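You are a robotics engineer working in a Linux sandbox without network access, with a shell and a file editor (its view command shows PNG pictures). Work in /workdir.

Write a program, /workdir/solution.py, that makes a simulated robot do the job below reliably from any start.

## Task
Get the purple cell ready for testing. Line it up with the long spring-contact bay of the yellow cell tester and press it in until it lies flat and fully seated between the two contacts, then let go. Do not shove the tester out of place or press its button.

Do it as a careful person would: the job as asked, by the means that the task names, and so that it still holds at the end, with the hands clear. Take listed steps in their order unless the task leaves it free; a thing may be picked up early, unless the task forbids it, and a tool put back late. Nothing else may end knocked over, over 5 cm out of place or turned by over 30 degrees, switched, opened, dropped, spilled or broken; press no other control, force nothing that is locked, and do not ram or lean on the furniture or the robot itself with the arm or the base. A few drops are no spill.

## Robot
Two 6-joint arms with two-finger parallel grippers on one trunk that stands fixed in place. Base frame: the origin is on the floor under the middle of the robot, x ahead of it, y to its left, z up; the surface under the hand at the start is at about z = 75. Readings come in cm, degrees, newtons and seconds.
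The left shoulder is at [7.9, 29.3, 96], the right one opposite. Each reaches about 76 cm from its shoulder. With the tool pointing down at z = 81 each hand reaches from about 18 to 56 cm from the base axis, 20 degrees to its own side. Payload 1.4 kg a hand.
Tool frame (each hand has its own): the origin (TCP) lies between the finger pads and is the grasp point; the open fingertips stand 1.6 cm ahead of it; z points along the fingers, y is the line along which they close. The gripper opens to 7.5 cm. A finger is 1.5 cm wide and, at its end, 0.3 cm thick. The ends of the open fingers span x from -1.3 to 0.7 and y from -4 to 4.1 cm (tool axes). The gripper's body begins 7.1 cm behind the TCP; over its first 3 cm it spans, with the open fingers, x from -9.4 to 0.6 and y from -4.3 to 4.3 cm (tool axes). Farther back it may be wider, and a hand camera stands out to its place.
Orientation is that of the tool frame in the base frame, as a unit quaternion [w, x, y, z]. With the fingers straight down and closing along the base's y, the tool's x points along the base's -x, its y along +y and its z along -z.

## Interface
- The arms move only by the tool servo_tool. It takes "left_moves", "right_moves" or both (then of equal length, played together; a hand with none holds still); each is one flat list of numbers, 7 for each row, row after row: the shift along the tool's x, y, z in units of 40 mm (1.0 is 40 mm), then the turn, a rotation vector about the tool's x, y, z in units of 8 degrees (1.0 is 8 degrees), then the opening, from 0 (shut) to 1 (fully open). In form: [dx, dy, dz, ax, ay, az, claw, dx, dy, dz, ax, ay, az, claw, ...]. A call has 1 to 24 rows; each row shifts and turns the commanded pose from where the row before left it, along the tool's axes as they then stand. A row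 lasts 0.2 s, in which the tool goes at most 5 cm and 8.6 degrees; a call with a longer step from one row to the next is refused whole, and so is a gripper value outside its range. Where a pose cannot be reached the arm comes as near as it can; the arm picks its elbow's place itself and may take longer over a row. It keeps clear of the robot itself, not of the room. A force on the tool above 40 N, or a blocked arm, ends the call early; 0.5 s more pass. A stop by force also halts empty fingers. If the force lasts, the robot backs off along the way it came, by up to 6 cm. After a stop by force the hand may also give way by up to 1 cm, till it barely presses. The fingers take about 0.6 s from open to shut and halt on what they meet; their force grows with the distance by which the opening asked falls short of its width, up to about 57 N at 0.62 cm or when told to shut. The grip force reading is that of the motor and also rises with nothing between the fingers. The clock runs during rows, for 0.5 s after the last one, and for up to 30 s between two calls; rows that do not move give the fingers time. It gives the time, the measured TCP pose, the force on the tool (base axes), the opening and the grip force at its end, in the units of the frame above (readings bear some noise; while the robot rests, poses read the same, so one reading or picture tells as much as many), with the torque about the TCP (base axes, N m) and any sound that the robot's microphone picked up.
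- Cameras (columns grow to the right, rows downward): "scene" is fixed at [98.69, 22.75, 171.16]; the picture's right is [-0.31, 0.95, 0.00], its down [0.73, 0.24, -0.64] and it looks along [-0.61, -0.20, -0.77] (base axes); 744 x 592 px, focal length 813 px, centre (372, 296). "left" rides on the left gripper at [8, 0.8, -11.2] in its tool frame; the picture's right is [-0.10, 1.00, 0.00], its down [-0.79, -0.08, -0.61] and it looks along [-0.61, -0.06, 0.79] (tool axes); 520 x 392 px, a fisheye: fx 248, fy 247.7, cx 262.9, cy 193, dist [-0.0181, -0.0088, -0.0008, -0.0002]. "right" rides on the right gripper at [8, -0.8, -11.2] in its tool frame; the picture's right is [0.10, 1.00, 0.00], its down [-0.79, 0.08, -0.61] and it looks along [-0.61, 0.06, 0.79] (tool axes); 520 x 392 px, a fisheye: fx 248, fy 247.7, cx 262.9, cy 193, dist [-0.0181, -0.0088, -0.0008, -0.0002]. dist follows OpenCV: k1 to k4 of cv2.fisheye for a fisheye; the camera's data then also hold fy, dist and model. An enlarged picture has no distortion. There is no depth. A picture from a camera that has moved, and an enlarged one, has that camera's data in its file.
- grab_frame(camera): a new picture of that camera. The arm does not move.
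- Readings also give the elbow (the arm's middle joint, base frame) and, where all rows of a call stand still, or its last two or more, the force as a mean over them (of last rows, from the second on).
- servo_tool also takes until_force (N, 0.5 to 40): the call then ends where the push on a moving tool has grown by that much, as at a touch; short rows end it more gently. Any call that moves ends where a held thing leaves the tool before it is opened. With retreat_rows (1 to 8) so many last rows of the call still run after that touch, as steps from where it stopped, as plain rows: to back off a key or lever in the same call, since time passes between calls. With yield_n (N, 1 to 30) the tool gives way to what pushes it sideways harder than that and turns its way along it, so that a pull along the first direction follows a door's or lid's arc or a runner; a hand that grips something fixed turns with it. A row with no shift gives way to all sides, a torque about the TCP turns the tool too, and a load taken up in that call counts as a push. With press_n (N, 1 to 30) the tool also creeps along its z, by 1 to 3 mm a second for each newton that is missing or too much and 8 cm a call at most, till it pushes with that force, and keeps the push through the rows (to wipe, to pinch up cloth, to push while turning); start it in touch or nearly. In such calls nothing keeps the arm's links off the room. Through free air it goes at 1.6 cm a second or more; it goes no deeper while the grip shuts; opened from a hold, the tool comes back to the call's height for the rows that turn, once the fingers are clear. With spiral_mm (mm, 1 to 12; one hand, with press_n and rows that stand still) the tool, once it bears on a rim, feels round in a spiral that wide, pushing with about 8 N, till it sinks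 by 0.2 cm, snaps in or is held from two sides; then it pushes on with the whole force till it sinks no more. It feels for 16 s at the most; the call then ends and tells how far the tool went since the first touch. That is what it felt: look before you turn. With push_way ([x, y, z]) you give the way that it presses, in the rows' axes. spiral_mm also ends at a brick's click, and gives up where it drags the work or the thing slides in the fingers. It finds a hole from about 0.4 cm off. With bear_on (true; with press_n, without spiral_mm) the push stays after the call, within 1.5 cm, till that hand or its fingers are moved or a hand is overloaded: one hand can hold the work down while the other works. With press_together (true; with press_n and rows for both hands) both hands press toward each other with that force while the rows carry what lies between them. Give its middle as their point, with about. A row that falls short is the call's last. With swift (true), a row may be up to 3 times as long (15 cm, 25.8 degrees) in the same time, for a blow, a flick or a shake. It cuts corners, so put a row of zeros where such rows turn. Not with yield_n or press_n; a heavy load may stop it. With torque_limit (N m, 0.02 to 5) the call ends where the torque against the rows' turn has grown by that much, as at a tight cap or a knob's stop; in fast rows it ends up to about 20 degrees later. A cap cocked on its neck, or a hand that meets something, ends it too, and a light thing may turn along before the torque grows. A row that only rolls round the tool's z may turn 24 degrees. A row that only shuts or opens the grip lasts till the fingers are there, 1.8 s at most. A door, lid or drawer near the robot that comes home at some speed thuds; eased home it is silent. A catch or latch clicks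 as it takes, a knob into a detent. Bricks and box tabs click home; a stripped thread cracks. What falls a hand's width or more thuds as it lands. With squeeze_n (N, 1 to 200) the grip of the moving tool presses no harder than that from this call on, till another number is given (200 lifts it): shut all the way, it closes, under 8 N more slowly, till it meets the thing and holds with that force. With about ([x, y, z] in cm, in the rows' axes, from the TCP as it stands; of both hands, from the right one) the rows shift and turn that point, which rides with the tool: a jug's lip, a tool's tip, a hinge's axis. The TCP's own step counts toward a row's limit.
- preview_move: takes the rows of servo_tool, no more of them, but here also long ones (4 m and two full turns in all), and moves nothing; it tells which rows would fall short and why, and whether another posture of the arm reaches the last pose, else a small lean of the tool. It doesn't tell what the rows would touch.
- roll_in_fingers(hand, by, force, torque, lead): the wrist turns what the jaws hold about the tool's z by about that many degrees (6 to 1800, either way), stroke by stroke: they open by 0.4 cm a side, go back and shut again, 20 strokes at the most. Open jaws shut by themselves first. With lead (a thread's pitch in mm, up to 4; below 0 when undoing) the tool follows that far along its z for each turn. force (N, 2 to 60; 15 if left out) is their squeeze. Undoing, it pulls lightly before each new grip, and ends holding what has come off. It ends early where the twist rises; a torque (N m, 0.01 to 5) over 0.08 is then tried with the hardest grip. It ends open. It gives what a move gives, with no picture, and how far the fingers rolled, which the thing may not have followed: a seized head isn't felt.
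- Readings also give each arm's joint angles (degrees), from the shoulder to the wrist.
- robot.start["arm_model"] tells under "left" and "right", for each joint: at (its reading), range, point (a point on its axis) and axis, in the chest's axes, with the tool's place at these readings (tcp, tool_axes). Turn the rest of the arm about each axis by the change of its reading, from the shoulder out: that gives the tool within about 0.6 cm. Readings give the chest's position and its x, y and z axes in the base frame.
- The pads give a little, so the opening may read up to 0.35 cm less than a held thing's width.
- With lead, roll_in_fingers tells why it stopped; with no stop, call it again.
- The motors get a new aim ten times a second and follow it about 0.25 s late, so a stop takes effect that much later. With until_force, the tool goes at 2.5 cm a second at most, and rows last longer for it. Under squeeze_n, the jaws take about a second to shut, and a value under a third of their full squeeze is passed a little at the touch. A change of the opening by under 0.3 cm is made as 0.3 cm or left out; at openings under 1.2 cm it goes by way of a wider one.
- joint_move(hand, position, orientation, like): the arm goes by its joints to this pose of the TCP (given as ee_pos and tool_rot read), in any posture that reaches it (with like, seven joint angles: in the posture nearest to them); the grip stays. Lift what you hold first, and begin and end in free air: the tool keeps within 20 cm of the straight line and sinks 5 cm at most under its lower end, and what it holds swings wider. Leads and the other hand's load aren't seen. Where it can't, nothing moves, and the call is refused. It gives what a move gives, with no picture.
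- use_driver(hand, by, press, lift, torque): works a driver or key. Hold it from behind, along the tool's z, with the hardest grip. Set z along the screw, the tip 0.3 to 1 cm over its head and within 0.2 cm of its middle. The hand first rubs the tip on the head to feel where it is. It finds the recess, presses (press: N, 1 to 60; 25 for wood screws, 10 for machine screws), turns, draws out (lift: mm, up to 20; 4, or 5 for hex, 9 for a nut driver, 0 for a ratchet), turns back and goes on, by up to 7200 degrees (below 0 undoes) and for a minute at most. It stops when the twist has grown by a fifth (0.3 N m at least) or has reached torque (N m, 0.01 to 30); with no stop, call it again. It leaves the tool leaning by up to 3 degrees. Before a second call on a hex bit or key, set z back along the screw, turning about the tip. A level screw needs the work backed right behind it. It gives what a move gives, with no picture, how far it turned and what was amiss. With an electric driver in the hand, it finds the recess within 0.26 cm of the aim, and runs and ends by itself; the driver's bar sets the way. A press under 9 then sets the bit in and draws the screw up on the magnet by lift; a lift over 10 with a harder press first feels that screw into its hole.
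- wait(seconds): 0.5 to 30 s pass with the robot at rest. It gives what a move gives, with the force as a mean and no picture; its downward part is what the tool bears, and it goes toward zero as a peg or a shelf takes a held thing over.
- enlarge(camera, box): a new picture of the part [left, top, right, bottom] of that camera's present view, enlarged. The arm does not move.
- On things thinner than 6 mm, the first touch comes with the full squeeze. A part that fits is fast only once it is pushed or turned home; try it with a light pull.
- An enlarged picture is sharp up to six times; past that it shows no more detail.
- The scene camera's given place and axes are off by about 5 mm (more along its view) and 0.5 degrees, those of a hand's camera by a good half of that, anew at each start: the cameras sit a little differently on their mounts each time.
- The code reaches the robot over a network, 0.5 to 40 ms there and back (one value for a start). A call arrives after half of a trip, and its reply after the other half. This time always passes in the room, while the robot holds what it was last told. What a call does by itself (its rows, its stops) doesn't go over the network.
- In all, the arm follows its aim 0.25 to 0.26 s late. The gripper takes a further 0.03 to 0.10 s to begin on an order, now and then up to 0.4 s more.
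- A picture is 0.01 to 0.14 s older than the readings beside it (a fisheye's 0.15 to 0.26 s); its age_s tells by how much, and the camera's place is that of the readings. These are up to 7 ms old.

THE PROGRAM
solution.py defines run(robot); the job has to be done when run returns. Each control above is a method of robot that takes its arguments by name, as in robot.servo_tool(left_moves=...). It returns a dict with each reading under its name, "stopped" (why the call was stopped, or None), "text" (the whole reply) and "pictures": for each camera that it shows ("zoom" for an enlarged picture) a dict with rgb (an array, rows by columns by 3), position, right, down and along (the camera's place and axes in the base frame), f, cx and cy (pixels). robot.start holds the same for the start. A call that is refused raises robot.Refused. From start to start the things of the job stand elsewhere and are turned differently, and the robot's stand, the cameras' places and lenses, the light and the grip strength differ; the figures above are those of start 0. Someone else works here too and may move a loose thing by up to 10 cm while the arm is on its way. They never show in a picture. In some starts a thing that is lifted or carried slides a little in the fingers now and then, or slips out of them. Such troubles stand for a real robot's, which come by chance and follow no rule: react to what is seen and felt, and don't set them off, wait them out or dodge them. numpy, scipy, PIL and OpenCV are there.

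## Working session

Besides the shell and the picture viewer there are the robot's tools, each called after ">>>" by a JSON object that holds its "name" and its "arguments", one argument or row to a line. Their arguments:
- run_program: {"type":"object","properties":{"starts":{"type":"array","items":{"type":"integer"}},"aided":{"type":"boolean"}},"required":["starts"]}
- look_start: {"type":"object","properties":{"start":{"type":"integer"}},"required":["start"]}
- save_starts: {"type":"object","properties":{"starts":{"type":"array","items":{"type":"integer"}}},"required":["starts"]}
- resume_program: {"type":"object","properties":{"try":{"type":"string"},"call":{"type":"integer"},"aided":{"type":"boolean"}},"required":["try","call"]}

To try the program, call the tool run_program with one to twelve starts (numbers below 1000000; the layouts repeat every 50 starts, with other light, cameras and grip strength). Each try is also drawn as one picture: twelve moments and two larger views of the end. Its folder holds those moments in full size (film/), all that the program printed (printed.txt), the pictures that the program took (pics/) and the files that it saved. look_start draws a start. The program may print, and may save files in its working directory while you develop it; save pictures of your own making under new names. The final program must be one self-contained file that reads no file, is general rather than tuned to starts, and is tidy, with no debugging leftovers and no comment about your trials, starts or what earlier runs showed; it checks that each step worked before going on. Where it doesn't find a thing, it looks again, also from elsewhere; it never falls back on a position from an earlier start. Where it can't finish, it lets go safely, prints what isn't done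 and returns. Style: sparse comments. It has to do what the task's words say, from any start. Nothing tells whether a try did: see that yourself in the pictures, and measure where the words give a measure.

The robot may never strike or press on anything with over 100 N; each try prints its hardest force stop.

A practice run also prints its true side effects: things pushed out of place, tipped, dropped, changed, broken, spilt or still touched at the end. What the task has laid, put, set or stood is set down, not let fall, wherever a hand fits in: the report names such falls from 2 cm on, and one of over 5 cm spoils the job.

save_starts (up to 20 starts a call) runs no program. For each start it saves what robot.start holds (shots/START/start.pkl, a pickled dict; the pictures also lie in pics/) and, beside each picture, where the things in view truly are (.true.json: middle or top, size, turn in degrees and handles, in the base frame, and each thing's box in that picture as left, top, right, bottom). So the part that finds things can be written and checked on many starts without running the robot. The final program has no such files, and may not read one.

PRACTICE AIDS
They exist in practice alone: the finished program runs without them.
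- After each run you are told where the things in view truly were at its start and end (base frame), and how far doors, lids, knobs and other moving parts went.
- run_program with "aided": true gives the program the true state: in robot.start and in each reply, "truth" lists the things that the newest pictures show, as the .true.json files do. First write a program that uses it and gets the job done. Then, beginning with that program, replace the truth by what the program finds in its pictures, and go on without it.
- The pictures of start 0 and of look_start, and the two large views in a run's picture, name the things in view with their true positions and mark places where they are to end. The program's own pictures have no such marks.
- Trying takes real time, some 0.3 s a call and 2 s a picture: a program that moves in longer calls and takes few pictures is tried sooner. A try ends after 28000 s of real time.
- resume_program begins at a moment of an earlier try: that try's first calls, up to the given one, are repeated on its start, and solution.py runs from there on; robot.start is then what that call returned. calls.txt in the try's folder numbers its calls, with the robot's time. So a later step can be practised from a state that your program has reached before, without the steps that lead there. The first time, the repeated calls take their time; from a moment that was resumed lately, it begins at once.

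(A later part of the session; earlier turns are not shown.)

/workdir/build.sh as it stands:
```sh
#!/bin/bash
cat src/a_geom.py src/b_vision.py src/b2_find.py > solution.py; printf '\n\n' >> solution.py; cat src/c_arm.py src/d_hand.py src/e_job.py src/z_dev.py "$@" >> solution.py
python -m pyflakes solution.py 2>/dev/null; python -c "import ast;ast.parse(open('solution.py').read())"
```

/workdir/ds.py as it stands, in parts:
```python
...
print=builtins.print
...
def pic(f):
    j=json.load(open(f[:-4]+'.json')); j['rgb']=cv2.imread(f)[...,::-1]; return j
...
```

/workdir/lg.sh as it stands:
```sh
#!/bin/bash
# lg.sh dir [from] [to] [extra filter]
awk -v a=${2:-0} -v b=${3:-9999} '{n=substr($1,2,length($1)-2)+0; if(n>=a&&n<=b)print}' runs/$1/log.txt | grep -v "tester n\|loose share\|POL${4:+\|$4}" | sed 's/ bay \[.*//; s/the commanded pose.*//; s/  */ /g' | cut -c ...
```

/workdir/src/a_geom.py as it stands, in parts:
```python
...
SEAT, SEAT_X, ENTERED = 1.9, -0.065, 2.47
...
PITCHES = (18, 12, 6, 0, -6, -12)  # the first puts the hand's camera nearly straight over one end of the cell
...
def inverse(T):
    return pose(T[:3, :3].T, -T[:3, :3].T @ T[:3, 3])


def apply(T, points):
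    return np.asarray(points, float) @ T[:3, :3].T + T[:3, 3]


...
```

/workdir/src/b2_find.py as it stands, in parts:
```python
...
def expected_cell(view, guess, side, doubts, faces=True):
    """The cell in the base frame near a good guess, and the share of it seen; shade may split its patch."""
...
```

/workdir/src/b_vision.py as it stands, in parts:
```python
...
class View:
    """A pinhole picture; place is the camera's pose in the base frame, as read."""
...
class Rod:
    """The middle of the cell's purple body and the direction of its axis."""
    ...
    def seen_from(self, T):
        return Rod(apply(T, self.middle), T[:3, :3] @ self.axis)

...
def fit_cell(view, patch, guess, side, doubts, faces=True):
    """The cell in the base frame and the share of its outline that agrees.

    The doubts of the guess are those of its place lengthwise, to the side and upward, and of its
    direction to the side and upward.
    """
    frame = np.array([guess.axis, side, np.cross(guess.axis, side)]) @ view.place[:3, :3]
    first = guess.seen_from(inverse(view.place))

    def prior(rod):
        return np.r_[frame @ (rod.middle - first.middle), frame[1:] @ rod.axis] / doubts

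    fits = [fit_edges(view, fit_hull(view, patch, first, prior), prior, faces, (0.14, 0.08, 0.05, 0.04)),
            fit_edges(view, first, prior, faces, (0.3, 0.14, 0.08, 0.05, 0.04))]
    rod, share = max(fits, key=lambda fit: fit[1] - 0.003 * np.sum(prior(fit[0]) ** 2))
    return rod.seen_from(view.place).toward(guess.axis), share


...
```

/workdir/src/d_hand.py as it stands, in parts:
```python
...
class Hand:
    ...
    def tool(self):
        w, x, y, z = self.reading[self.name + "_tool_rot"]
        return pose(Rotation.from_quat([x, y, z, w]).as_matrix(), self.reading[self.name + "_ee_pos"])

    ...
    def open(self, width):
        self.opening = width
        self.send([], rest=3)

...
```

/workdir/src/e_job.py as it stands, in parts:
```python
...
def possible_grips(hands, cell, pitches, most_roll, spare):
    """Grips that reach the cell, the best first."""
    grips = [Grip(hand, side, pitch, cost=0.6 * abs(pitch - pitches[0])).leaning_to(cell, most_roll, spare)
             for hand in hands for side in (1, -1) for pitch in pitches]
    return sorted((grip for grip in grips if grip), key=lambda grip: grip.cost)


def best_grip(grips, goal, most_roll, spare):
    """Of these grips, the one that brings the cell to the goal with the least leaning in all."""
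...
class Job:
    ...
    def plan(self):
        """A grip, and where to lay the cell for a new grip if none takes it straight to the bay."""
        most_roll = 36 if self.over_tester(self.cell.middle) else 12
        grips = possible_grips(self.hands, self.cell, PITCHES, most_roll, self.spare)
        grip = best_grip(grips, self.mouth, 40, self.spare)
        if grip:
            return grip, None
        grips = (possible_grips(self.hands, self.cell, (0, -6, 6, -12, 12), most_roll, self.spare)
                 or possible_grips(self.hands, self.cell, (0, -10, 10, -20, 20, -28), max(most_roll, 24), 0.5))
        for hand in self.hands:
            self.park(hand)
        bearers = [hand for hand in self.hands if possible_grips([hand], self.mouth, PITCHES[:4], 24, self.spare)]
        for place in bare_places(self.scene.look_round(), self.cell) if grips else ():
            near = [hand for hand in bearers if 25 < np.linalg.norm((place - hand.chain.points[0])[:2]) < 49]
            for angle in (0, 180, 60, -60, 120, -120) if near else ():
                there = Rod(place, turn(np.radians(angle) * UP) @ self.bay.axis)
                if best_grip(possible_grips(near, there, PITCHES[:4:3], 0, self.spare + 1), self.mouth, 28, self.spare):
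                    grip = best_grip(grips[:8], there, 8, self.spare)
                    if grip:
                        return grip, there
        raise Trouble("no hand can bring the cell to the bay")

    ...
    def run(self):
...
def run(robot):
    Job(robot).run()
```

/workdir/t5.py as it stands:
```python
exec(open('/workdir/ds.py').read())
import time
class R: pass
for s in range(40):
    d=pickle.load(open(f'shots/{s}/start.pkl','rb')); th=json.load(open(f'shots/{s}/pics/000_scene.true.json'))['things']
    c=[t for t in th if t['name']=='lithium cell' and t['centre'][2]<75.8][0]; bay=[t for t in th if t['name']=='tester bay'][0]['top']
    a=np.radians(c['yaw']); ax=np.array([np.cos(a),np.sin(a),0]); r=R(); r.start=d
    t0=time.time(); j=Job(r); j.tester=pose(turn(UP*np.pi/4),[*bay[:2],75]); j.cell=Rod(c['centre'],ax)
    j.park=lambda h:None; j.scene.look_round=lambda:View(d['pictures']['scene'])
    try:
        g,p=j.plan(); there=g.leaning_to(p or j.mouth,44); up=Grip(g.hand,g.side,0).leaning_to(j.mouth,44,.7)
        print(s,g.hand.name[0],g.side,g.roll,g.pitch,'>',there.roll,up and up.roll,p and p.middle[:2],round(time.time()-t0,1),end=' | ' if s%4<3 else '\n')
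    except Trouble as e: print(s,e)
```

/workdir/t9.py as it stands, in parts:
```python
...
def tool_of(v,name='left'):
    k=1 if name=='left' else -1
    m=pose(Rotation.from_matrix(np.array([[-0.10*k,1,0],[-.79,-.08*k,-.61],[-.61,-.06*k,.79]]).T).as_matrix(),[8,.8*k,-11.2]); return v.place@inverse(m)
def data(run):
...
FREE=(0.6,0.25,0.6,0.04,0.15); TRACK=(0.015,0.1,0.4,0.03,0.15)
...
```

View /workdir/pics/m.png

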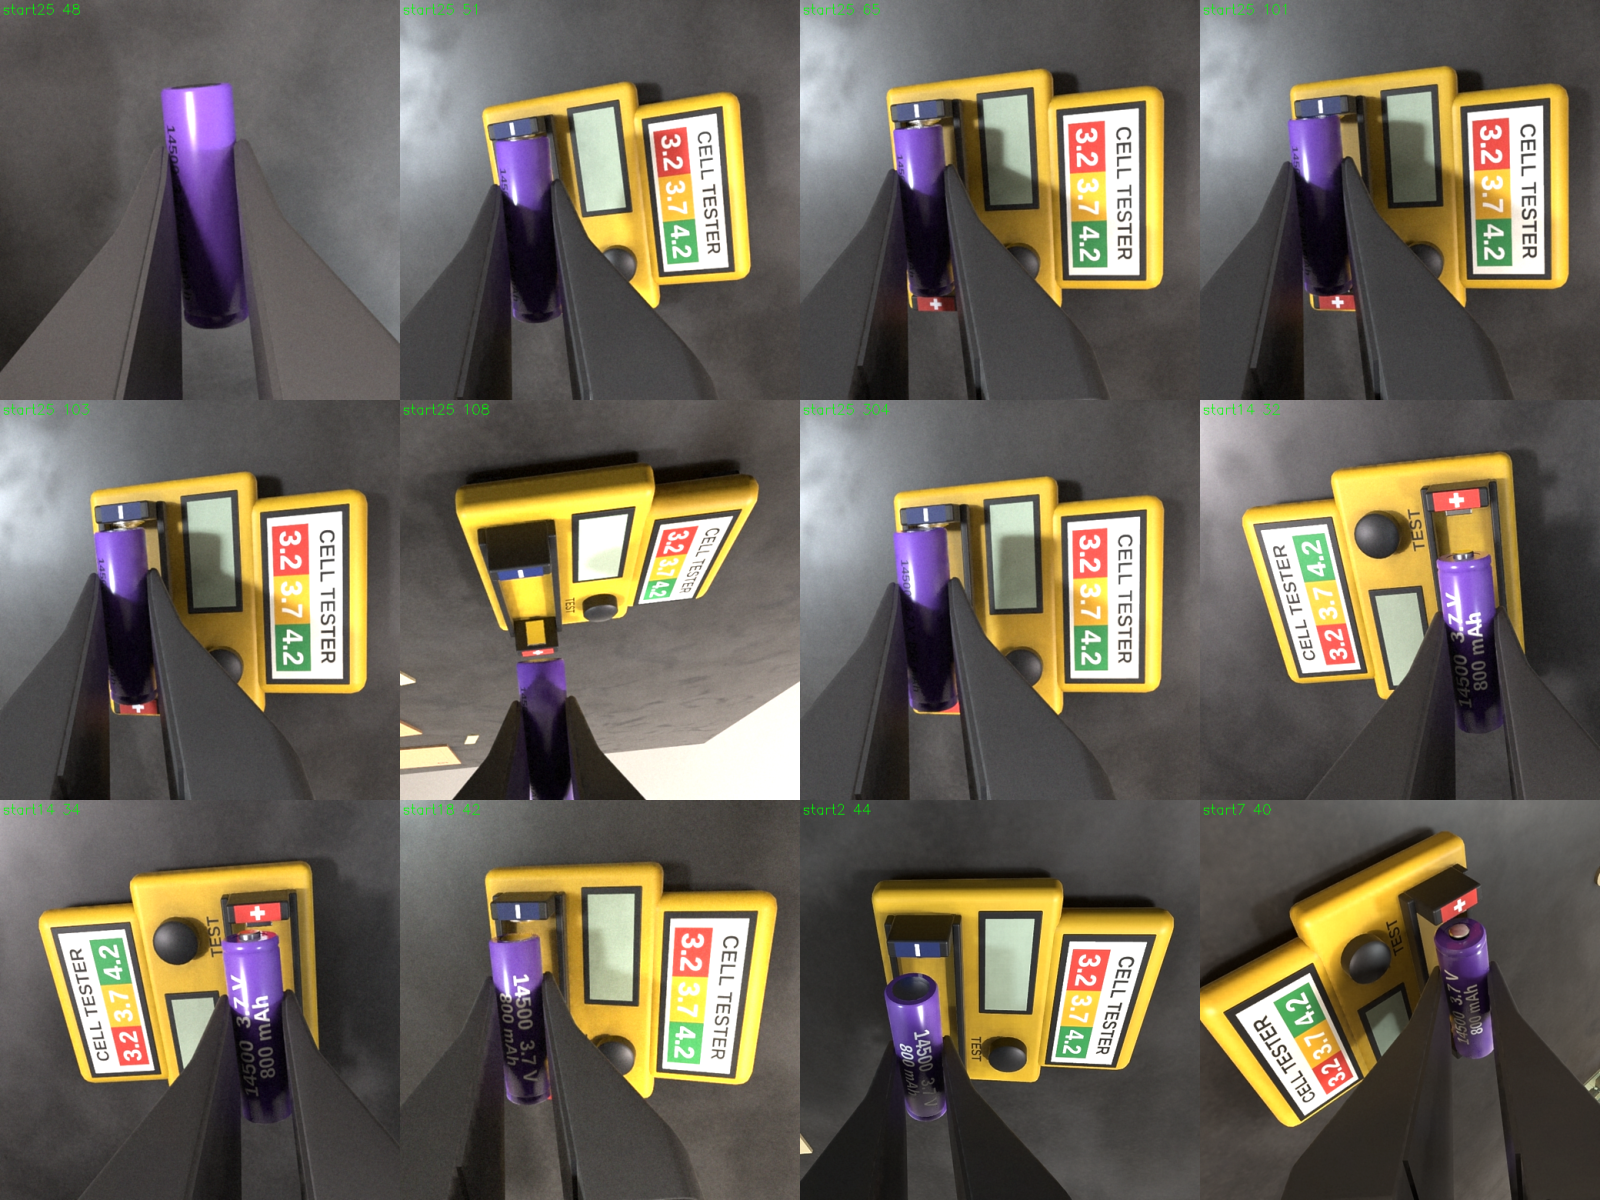

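```bash
cd /workdir && cat > t11.py <<'E'
exec(open('/workdir/t9.py').read().split("if __name__")[0])
def one(run):
    out=[]; acc=[]; n=0
    for c,f,(m,a),T,true,old in data(run)+[(0,None,(0,0),None,None,None)]:
        if T is None:
            if len(acc)>2:
                A=np.array(acc); M=np.median(A,0); out.append((M[0],f'{run[5:]:13s} n{len(A):2d} side {np.sign(side):2.0f} pitch {M[0]:5.1f} | free {M[1]:5.2f} {M[2]:5.2f} sh {M[3]:.2f} sd {A[:,1].std():.2f} | track {M[4]:5.2f} {M[5]:5.2f} sh {M[6]:.2f} sd {A[:,4].std():.2f} | gauge sh {gs:.2f}',M))
            acc=[]; n=0; gf=(f,m,a); continue
        if n==0:
            v=View(pic(gf[0])); tool=tool_of(v); r,gs=expected_cell(v,Rod(*gf[1:]).seen_from(tool),tool[:3,1],FREE); gauge=last=r.seen_from(inverse(tool))
        n+=1
        if n>8: continue
        v=View(pic(f)); tool=tool_of(v); o=[]; side=a[0]
        for D,G in((FREE,last),(TRACK,Rod(last.middle+last.axis*((gauge.middle-last.middle)@last.axis),last.axis))):
            r,s=expected_cell(v,G.seen_from(tool),tool[:3,1],D); e=apply(inverse(T),r.middle)-[SEAT_X,0,0]-true; o+=[e[0]*np.sign(a[0]),e[2],s]
        last=r.seen_from(inverse(tool)); acc.append(np.r_[np.degrees(np.arcsin(a[2]*np.sign(a[0]))),o])
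    return out
if __name__=='__main__':
    from multiprocessing import Pool
    R=sorted(sum(Pool(2).map(one,sorted(sum([glob.glob(f'runs/{a}*') for a in sys.argv[1:]],[]))),[]),key=lambda r:r[0])
    if not os.environ.get('Q'):
        for r in R: print(r[1])
    M=np.array([r[2] for r in R if r[0]<11]); print('mean',M.mean(0),'sd',M.std(0),'worst',np.abs(M-M.mean(0)).max(0))
E
time python t11.py 016 020_start[13] 020_start23 023 025
```

```text
025_start7    n 6 side  1 pitch -12.7 | free -0.11 -0.13 sh 0.48 sd 0.06 | track  0.00 -0.06 sh 0.47 sd 0.03 | gauge sh 0.62
025_start2    n 8 side -1 pitch -12.7 | free -0.01 -0.09 sh 0.71 sd 0.06 | track  0.00 -0.07 sh 0.71 sd 0.04 | gauge sh 0.68
025_start6    n 8 side  1 pitch -12.7 | free  0.07  0.00 sh 0.67 sd 0.05 | track -0.06 -0.13 sh 0.71 sd 0.03 | gauge sh 0.72
020_start36   n 7 side  1 pitch  -8.0 | free -0.14 -0.14 sh 0.62 sd 0.04 | track -0.02 -0.01 sh 0.59 sd 0.03 | gauge sh 0.60
020_start23   n 6 side  1 pitch  -2.3 | free -0.01 -0.11 sh 0.59 sd 0.02 | track  0.05 -0.03 sh 0.53 sd 0.02 | gauge sh 0.58
016_start23   n 5 side  1 pitch  -1.1 | free  0.00 -0.13 sh 0.56 sd 0.02 | track  0.05 -0.04 sh 0.51 sd 0.01 | gauge sh 0.61
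016_start5    n 5 side  1 pitch   0.0 | free  0.04 -0.03 sh 0.51 sd 0.05 | track  0.03 -0.00 sh 0.50 sd 0.04 | gauge sh 0.62
023_start27   n 8 side  1 pitch   0.0 | free -0.07 -0.06 sh 0.54 sd 0.04 | track -0.03  0.01 sh 0.53 sd 0.04 | gauge sh 0.57
016_start1    n 7 side  1 pitch   0.6 | free  0.02 -0.10 sh 0.53 sd 0.03 | track  0.06 -0.04 sh 0.53 sd 0.02 | gauge sh 0.59
016_start3    n 8 side  1 pitch   0.6 | free  0.04 -0.05 sh 0.53 sd 0.03 | track  0.06 -0.02 sh 0.52 sd 0.02 | gauge sh 0.57
016_start27   n 3 side  1 pitch   1.1 | free -0.04 -0.21 sh 0.52 sd 0.29 | track -0.04 -0.09 sh 0.50 sd 0.04 | gauge sh 0.63
016_start36   n 8 side  1 pitch   1.7 | free -0.09 -0.16 sh 0.56 sd 0.06 | track -0.02 -0.03 sh 0.54 sd 0.03 | gauge sh 0.56
016_start36   n 8 side  1 pitch   1.7 | free -0.02 -0.08 sh 0.43 sd 0.02 | track  0.01 -0.04 sh 0.42 sd 0.02 | gauge sh 0.54
020_start10   n 8 side -1 pitch   1.7 | free -0.06 -0.06 sh 0.50 sd 0.04 | track -0.04 -0.05 sh 0.49 sd 0.03 | gauge sh 0.49
020_start10   n 8 side  1 pitch   6.3 | free -0.30 -0.26 sh 0.42 sd 0.11 | track -0.33 -0.28 sh 0.44 sd 0.03 | gauge sh 0.41
025_start14   n 8 side  1 pitch   7.5 | free -0.27 -0.18 sh 0.41 sd 0.14 | track  0.03  0.01 sh 0.37 sd 0.02 | gauge sh 0.45
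025_start18   n 8 side -1 pitch   9.7 | free -0.28 -0.23 sh 0.36 sd 0.11 | track -0.07 -0.03 sh 0.35 sd 0.03 | gauge sh 0.41
025_start25   n 8 side -1 pitch  24.8 | free -0.08 -0.23 sh 0.43 sd 0.03 | track -0.08 -0.22 sh 0.43 sd 0.02 | gauge sh 0.47
025_start25   n 8 side -1 pitch  25.5 | free -0.07 -0.19 sh 0.32 sd 0.04 | track -0.06 -0.14 sh 0.33 sd 0.04 | gauge sh 0.46
mean [-1.09 -0.07 -0.12  0.53 -0.02 -0.05  0.51] sd [6.57 0.11 0.07 0.09 0.09 0.07 0.09] worst [11.63  0.22  0.14  0.18  0.31  0.22  0.2 ]
real	0m23.159s
user	0m45.387s
sys	0m0.191s
```

```bash
cd /workdir && ./lg.sh 025_start14 15 80 "down" | sed 's/ lead \[[^]]*\]//' | cut -c1-130 | head -50
```

```text
[19] shut 1.29 [ 0.03 -0.02 0.05] TRUE [-19.3 0.35 0.7 ] yaw -147.0
[20] held [-0.3 -0.27 1.07] [0.97 0. 0.24] 0.43 1.29
[24] held [-0.31 -0.29 1.07] [0.97 0. 0.23] 0.45 1.29
[24] carry 1.0 0 13.364238198126328 TRUE [-19.37 0.28 4.6 ] yaw -147.0
[28] held [-0.31 -0.21 1.09] [0.97 0. 0.25] 0.41 1.29
[28] at [ 0.18 -0.53 4.21] [ 0. -2.98 -1.48] -0.54 TRUE [ 0.14 -0.57 4.3 ] yaw 47.0
[30] held [-0.6 -0.24 1.17] [0.99 0.01 0.15] 0.34 1.29
[30] at [0.44 0.02 3.69] [-0. 5.15 -0.46] 1.42 TRUE [0.71 0. 3.9 ] yaw 46.0
[32] held [-0.61 -0.23 1.2 ] [0.99 0.01 0.13] 0.42 1.29
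[32] at [-0.94 -0.06 3.42] [-0. 1.89 1.09] -2.36 TRUE [-0.71 -0.14 3.6 ] yaw 45.0
[34] held [-0.61 -0.23 1.25] [0.99 0.01 0.14] 0.39 1.29
[34] at [0.08 0.13 3.88] [-0. -0.6 -0.24] -2.77 TRUE [0.35 0.07 4.2 ] yaw 46.0
[36] held [-0.61 -0.23 1.2 ] [0.99 0.01 0.13] 0.41 1.29
[36] at [0.03 0.02 3.92] [-0. -0.39 0.31] -0.41 TRUE [ 0.35 -0.07 4.1 ] yaw 45.0
[38] held [-0.61 -0.26 1.18] [0.99 0.01 0.13] 0.4 1.29
[38] at [ 0.02 -0.24 3.75] [-0. -0.24 0.3 ] 1.77 TRUE [ 0.28 -0.28 3.9 ] yaw 45.0
[40] held [-0.61 -0.25 1.23] [0.99 0.01 0.13] 0.39 1.29
[40] at [-0.02 0.03 3.12] [ 0. -0.71 0.24] 2.58 TRUE [ 0.28 -0. 3.3 ] yaw 45.0
[42] held [-0.61 -0.25 1.23] [0.99 0.01 0.13] 0.4 1.29
[42] at [-0.02 0.02 3.11] [ 0. -0.45 0.22] 3.72 TRUE [ 0.28 -0. 3.3 ] yaw 46.0
[44] held [-0.61 -0.25 1.24] [0.99 0.01 0.13] 0.41 1.29
[44] at [-0.02 0.02 3.1 ] [-0. -0.52 0.2 ] 5.15 TRUE [ 0.28 -0. 3.3 ] yaw 46.0
[44] blocked -0.017955727114615738 3.1031698958946663 -0.009032669591522888
[47] held [-0.61 -0.25 1.25] [0.99 0.01 0.13] 0.4 1.29
[47] at [-0.03 0.17 3.27] [-0. -0.34 0.29] -2.11 TRUE [0.28 0.14 3.5 ] yaw 46.0
[49] held [-0.59 -0.24 1.19] [0.99 0.01 0.12] 0.39 1.29
[49] at [-0.09 0.06 3.27] [-0. 0.05 0.3 ] -0.85 TRUE [ 0.21 -0.07 3.5 ] yaw 46.0
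[51] held [-0.6 -0.23 1.2 ] [0.99 0.02 0.12] 0.36 1.29
[51] at [-0.2 0.18 2.65] [ 0. -0.1 0.75] 0.96 TRUE [0.07 0.21 2.9 ] yaw 46.0
[53] held [-0.61 -0.21 1.18] [0.99 0.01 0.12] 0.36 1.29
[53] at [-0.25 0.14 2.33] [ 0. -0.2 1.62] 1.61 TRUE [0. 0.14 2.5 ] yaw 46.0
[60] free [-0.48 0.08 2.25] [ 1. -0.04 0.03] 0.75
[60] cell [45.43 4.15 77.78] [ 0.74 0.67 -0.1 ] 6.0
[60] on tester [-0.07 0.06 2.46] [ 0.99 -0.04 -0.13] 0.8 TRUE [0. 0.14 2.6 ] yaw 44.0
[66] astride [0.01 0.04 0.51] 0.93 TRUE [0. 0.14 2.6 ] yaw 44.0
[67] touch [-0.01 -0.02 -0.17] [ 0. 0.82 -0.14 -0.06 -0.28 -0.03] 1.4 TRUE [0. 0.14 2.5 ] yaw 44.0
[68] pushed [-0.24 -0.03 -1.03] [-0.03 3.61 2.29 0.52 -2.92 0.27] 11.39 snap 0.85 TRUE [0. 0. 1.9] yaw 45.0
[73] free [-0.02 -0.04 1.92] [ 1. -0.02 0.01] 0.84
[73] cell [45.5 4.03 77.15] [0.73 0.68 0.02] 5.9
[73] on tester [-0.04 -0.04 1.86] [ 1. -0.02 -0.01] 0.97 TRUE [0. 0. 1.9] yaw 45.0
```

```bash
cd /workdir && for d in runs/025*; do echo $d; ./lg.sh $(basename $d) | grep "on tester\|  *free\|pushed\|STOPPED" | sed 's/\(pushed \[[^]]*\]\) \[[^]]*\]/\1/' | cut -c1-120; done
```

```text
runs/025_start14
[60] free [-0.48 0.08 2.25] [ 1. -0.04 0.03] 0.75
[60] on tester [-0.07 0.06 2.46] [ 0.99 -0.04 -0.13] 0.8 TRUE [0. 0.14 2.6 ] yaw 44.0
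[68] pushed [-0.24 -0.03 -1.03] 11.39 snap 0.85 TRUE [0. 0. 1.9] yaw 45.0
[73] free [-0.02 -0.04 1.92] [ 1. -0.02 0.01] 0.84
[73] on tester [-0.04 -0.04 1.86] [ 1. -0.02 -0.01] 0.97 TRUE [0. 0. 1.9] yaw 45.0
runs/025_start18
[95] free [0.3 0.03 2.37] [ 1. 0.04 -0.09] 0.7
[95] on tester [-0.05 0.07 2.54] [0.99 0.09 0.06] 0.8 TRUE [0. 0. 2.6] yaw 50.0
[101] pushed [ 0.09 0.2 -0.92] 13.27 snap 0.85 TRUE [0. 0. 1.9] yaw 47.0
[106] free [-0.04 -0.01 1.92] [ 1. 0.05 -0.01] 0.77
[106] on tester [ 0. -0.03 1.83] [1. 0.06 0.01] 0.91 TRUE [0. 0. 1.9] yaw 47.0
runs/025_start2
[133] free [-0.06 -0.06 2.45] [ 1. -0.01 -0.04] 0.68
[133] on tester [-0.06 -0.06 2.42] [ 1. -0. -0.02] 0.78 TRUE [-0.07 -0.07 2.4 ] yaw 45.0
[142] pushed [-0.06 0.63 -1.04] 12.49 snap 0.98 TRUE [ 0. -0.14 1.9 ] yaw 45.0
[147] free [ 0.45 -0.13 1.57] [ 0.99 -0.05 -0.16] 0.68
[147] on tester [ 0.06 -0.08 1.72] [1. 0. 0.02] 0.82 TRUE [-0.07 -0.07 1.9 ] yaw 45.0
runs/025_start25
[352] free [ 0.01 -0.02 2.43] [ 1. -0.02 -0.06] 0.87
[352] on tester [-0.04 -0.01 2.5 ] [ 1. -0.02 -0.07] 0.9 TRUE [0. 0. 2.5] yaw 44.0
[356] pushed [ 0.19 0.24 -1.17] 11.25 snap 0.85 TRUE [-0.07 0.07 1.9 ] yaw 43.0
[361] free [0.27 0.04 1.74] [ 0.99 -0.04 -0.12] 0.85
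[361] on tester [0.04 0.05 1.78] [ 1. -0.03 0.01] 0.96 TRUE [0. 0. 1.9] yaw 43.0
runs/025_start6
[90] free [-0.04 0.01 2.52] [1. 0. 0.01] 0.84
[90] on tester [-0.09 0. 2.43] [ 1. 0. -0.01] 0.93 TRUE [0. 0. 2.5] yaw 45.0
[96] pushed [-0.24 0.51 -1.39] 10.09 snap 0.82 TRUE [0. 0. 1.9] yaw 45.0
[101] free [ 0.06 -0.02 2.04] [ 1. -0. 0.01] 0.67
[101] on tester [-0.07 -0.02 1.83] [ 1. -0. -0.02] 0.97 TRUE [0. 0. 1.9] yaw 45.0
runs/025_start7
[47] free [-0.09 -0.01 2.39] [ 1. -0. -0.01] 0.72
[47] on tester [-0.09 -0.01 2.4 ] [ 1. -0. -0.] 0.77 TRUE [0. 0. 2.5] yaw 45.0
[53] pushed [-0.26 0.35 -1.14] 11.11 snap 0.83 TRUE [0. 0. 1.9] yaw 45.0
[58] free [-0.35 -0.02 1.8 ] [0.99 0.01 0.16] 0.68
[58] on tester [-0.04 -0.01 1.86] [ 1. -0. -0.] 0.81 TRUE [0. 0. 1.9] yaw 45.0
```

```bash
cd /workdir && python - <<'E'
s=open('src/a_geom.py').read()
import re
s=re.sub(r"PITCHES = .*","PITCHES = (-6, 0, -12, 6, 12)  # a hand that leans toward its camera sees the held cell best",s)
open('src/a_geom.py','w').write(s)
s=open('src/e_job.py').read()
s=s.replace("""        grips = (possible_grips(self.hands, self.cell, (0, -6, 6, -12, 12), most_roll, self.spare)
                 or possible_grips(self.hands, self.cell, (0, -10, 10, -20, 20, -28), max(most_roll, 24), 0.5))
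""","""        grips = grips or possible_grips(self.hands, self.cell, (0, -10, 10, -20, 20, -28), max(most_roll, 24), 0.5)
""")
s=s.replace("possible_grips([hand], self.mouth, PITCHES[:4], 24, self.spare)","possible_grips([hand], self.mouth, PITCHES[:2], 40, self.spare)")
s=s.replace("best_grip(possible_grips(near, there, PITCHES[:4:3], 0, self.spare + 1), self.mouth, 28, self.spare)","best_grip(possible_grips(near, there, PITCHES[:2], 0, self.spare + 1), self.mouth, 40, self.spare)")
open('src/e_job.py','w').write(s)
s=open('src/b_vision.py').read()
s=s.replace("""    rod, share = max(fits, key=lambda fit: fit[1] - 0.003 * np.sum(prior(fit[0]) ** 2))
""","""    fits = [(rod, share * (np.abs(prior(rod)).max() < 4)) for rod, share in fits]
    rod, share = max(fits, key=lambda fit: fit[1] - 0.003 * np.sum(prior(fit[0]) ** 2))
""")
open('src/b_vision.py','w').write(s)
E
./build.sh && python t5.py; python t11.py 016 020_start[13] 020_start23 023 025 | tail -3
```

```text
0 l -1 0 -6 > 0 0 None 0.1 | 1 r -1 0 -6 > 0 None [40.5 -2.1] 0.6 | 2 l -1 0 -12 > 12 16 None 0.2 | 3 l 1 0 -6 > -8 -4 None 0.1
4 l -1 0 -12 > 8 12 None 0.2 | 5 l 1 0 -6 > 0 0 None 0.1 | 6 l 1 0 -12 > -12 -4 None 0.2 | 7 l 1 0 -12 > -12 -4 None 0.2
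8 l -1 4 0 > 24 24 None 0.3 | 9 l 1 -8 -6 > -8 -4 None 0.2 | 10 l -1 0 -6 > 0 0 None 0.1 | 11 l 1 0 -12 > 0 0 None 0.1
12 l 1 0 -6 > 0 0 None 0.1 | 13 l 1 0 -6 > -12 -8 None 0.2 | 14 l 1 0 -6 > 0 0 None 0.1 | 15 l -1 0 -6 > 0 0 None 0.1
16 l -1 0 -6 > 0 0 None 0.1 | 17 r -1 0 -6 > 0 None [40.6 -3.1] 0.4 | 18 l 1 0 -6 > -8 -4 None 0.1 | 19 l -1 0 -6 > 4 4 None 0.1
20 l 1 4 -6 > -8 -4 None 0.2 | 21 l -1 0 -12 > 12 16 None 0.2 | 22 l 1 0 0 > 0 0 None 0.1 | 23 r 1 0 -6 > 0 None [35.8 -7.6] 0.4
24 l -1 8 -12 > 12 16 None 0.2 | 25 l 1 0 -6 > 0 0 None 0.1 | 26 l 1 0 -6 > -8 -4 None 0.1 | 27 r 1 0 -6 > 0 None [33.6 -8.8] 0.5
28 l 1 0 -6 > -8 -4 None 0.2 | 29 l -1 0 -12 > 8 12 None 0.2 | 30 l -1 0 -12 > 8 12 None 0.2 | 31 l 1 -12 6 > -20 -20 None 0.2
32 l -1 0 -12 > 8 12 None 0.2 | 33 l -1 0 -6 > 8 8 None 0.2 | 34 l 1 8 -6 > -8 -4 None 0.2 | 35 l -1 0 -6 > 16 16 None 0.2
36 r -1 0 -12 > 4 None [43.8  4.8] 0.4 | 37 l -1 0 -12 > 8 12 None 0.2 | 38 l 1 -8 -6 > -16 -16 None 0.2 | 39 l 1 0 -12 > -12 -4 None 0.2
025_start25   n 8 side -1 pitch  24.8 | free -0.08 -0.23 sh 0.43 sd 0.03 | track -0.08 -0.22 sh 0.43 sd 0.02 | gauge sh 0.47
025_start25   n 8 side -1 pitch  25.5 | free -0.07 -0.19 sh 0.32 sd 0.04 | track -0.06 -0.14 sh 0.33 sd 0.04 | gauge sh 0.46
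mean [-1.09 -0.07 -0.11  0.53 -0.02 -0.05  0.51] sd [6.57 0.11 0.07 0.09 0.09 0.07 0.09] worst [11.63  0.22  0.14  0.18  0.31  0.22  0.2 ]
```

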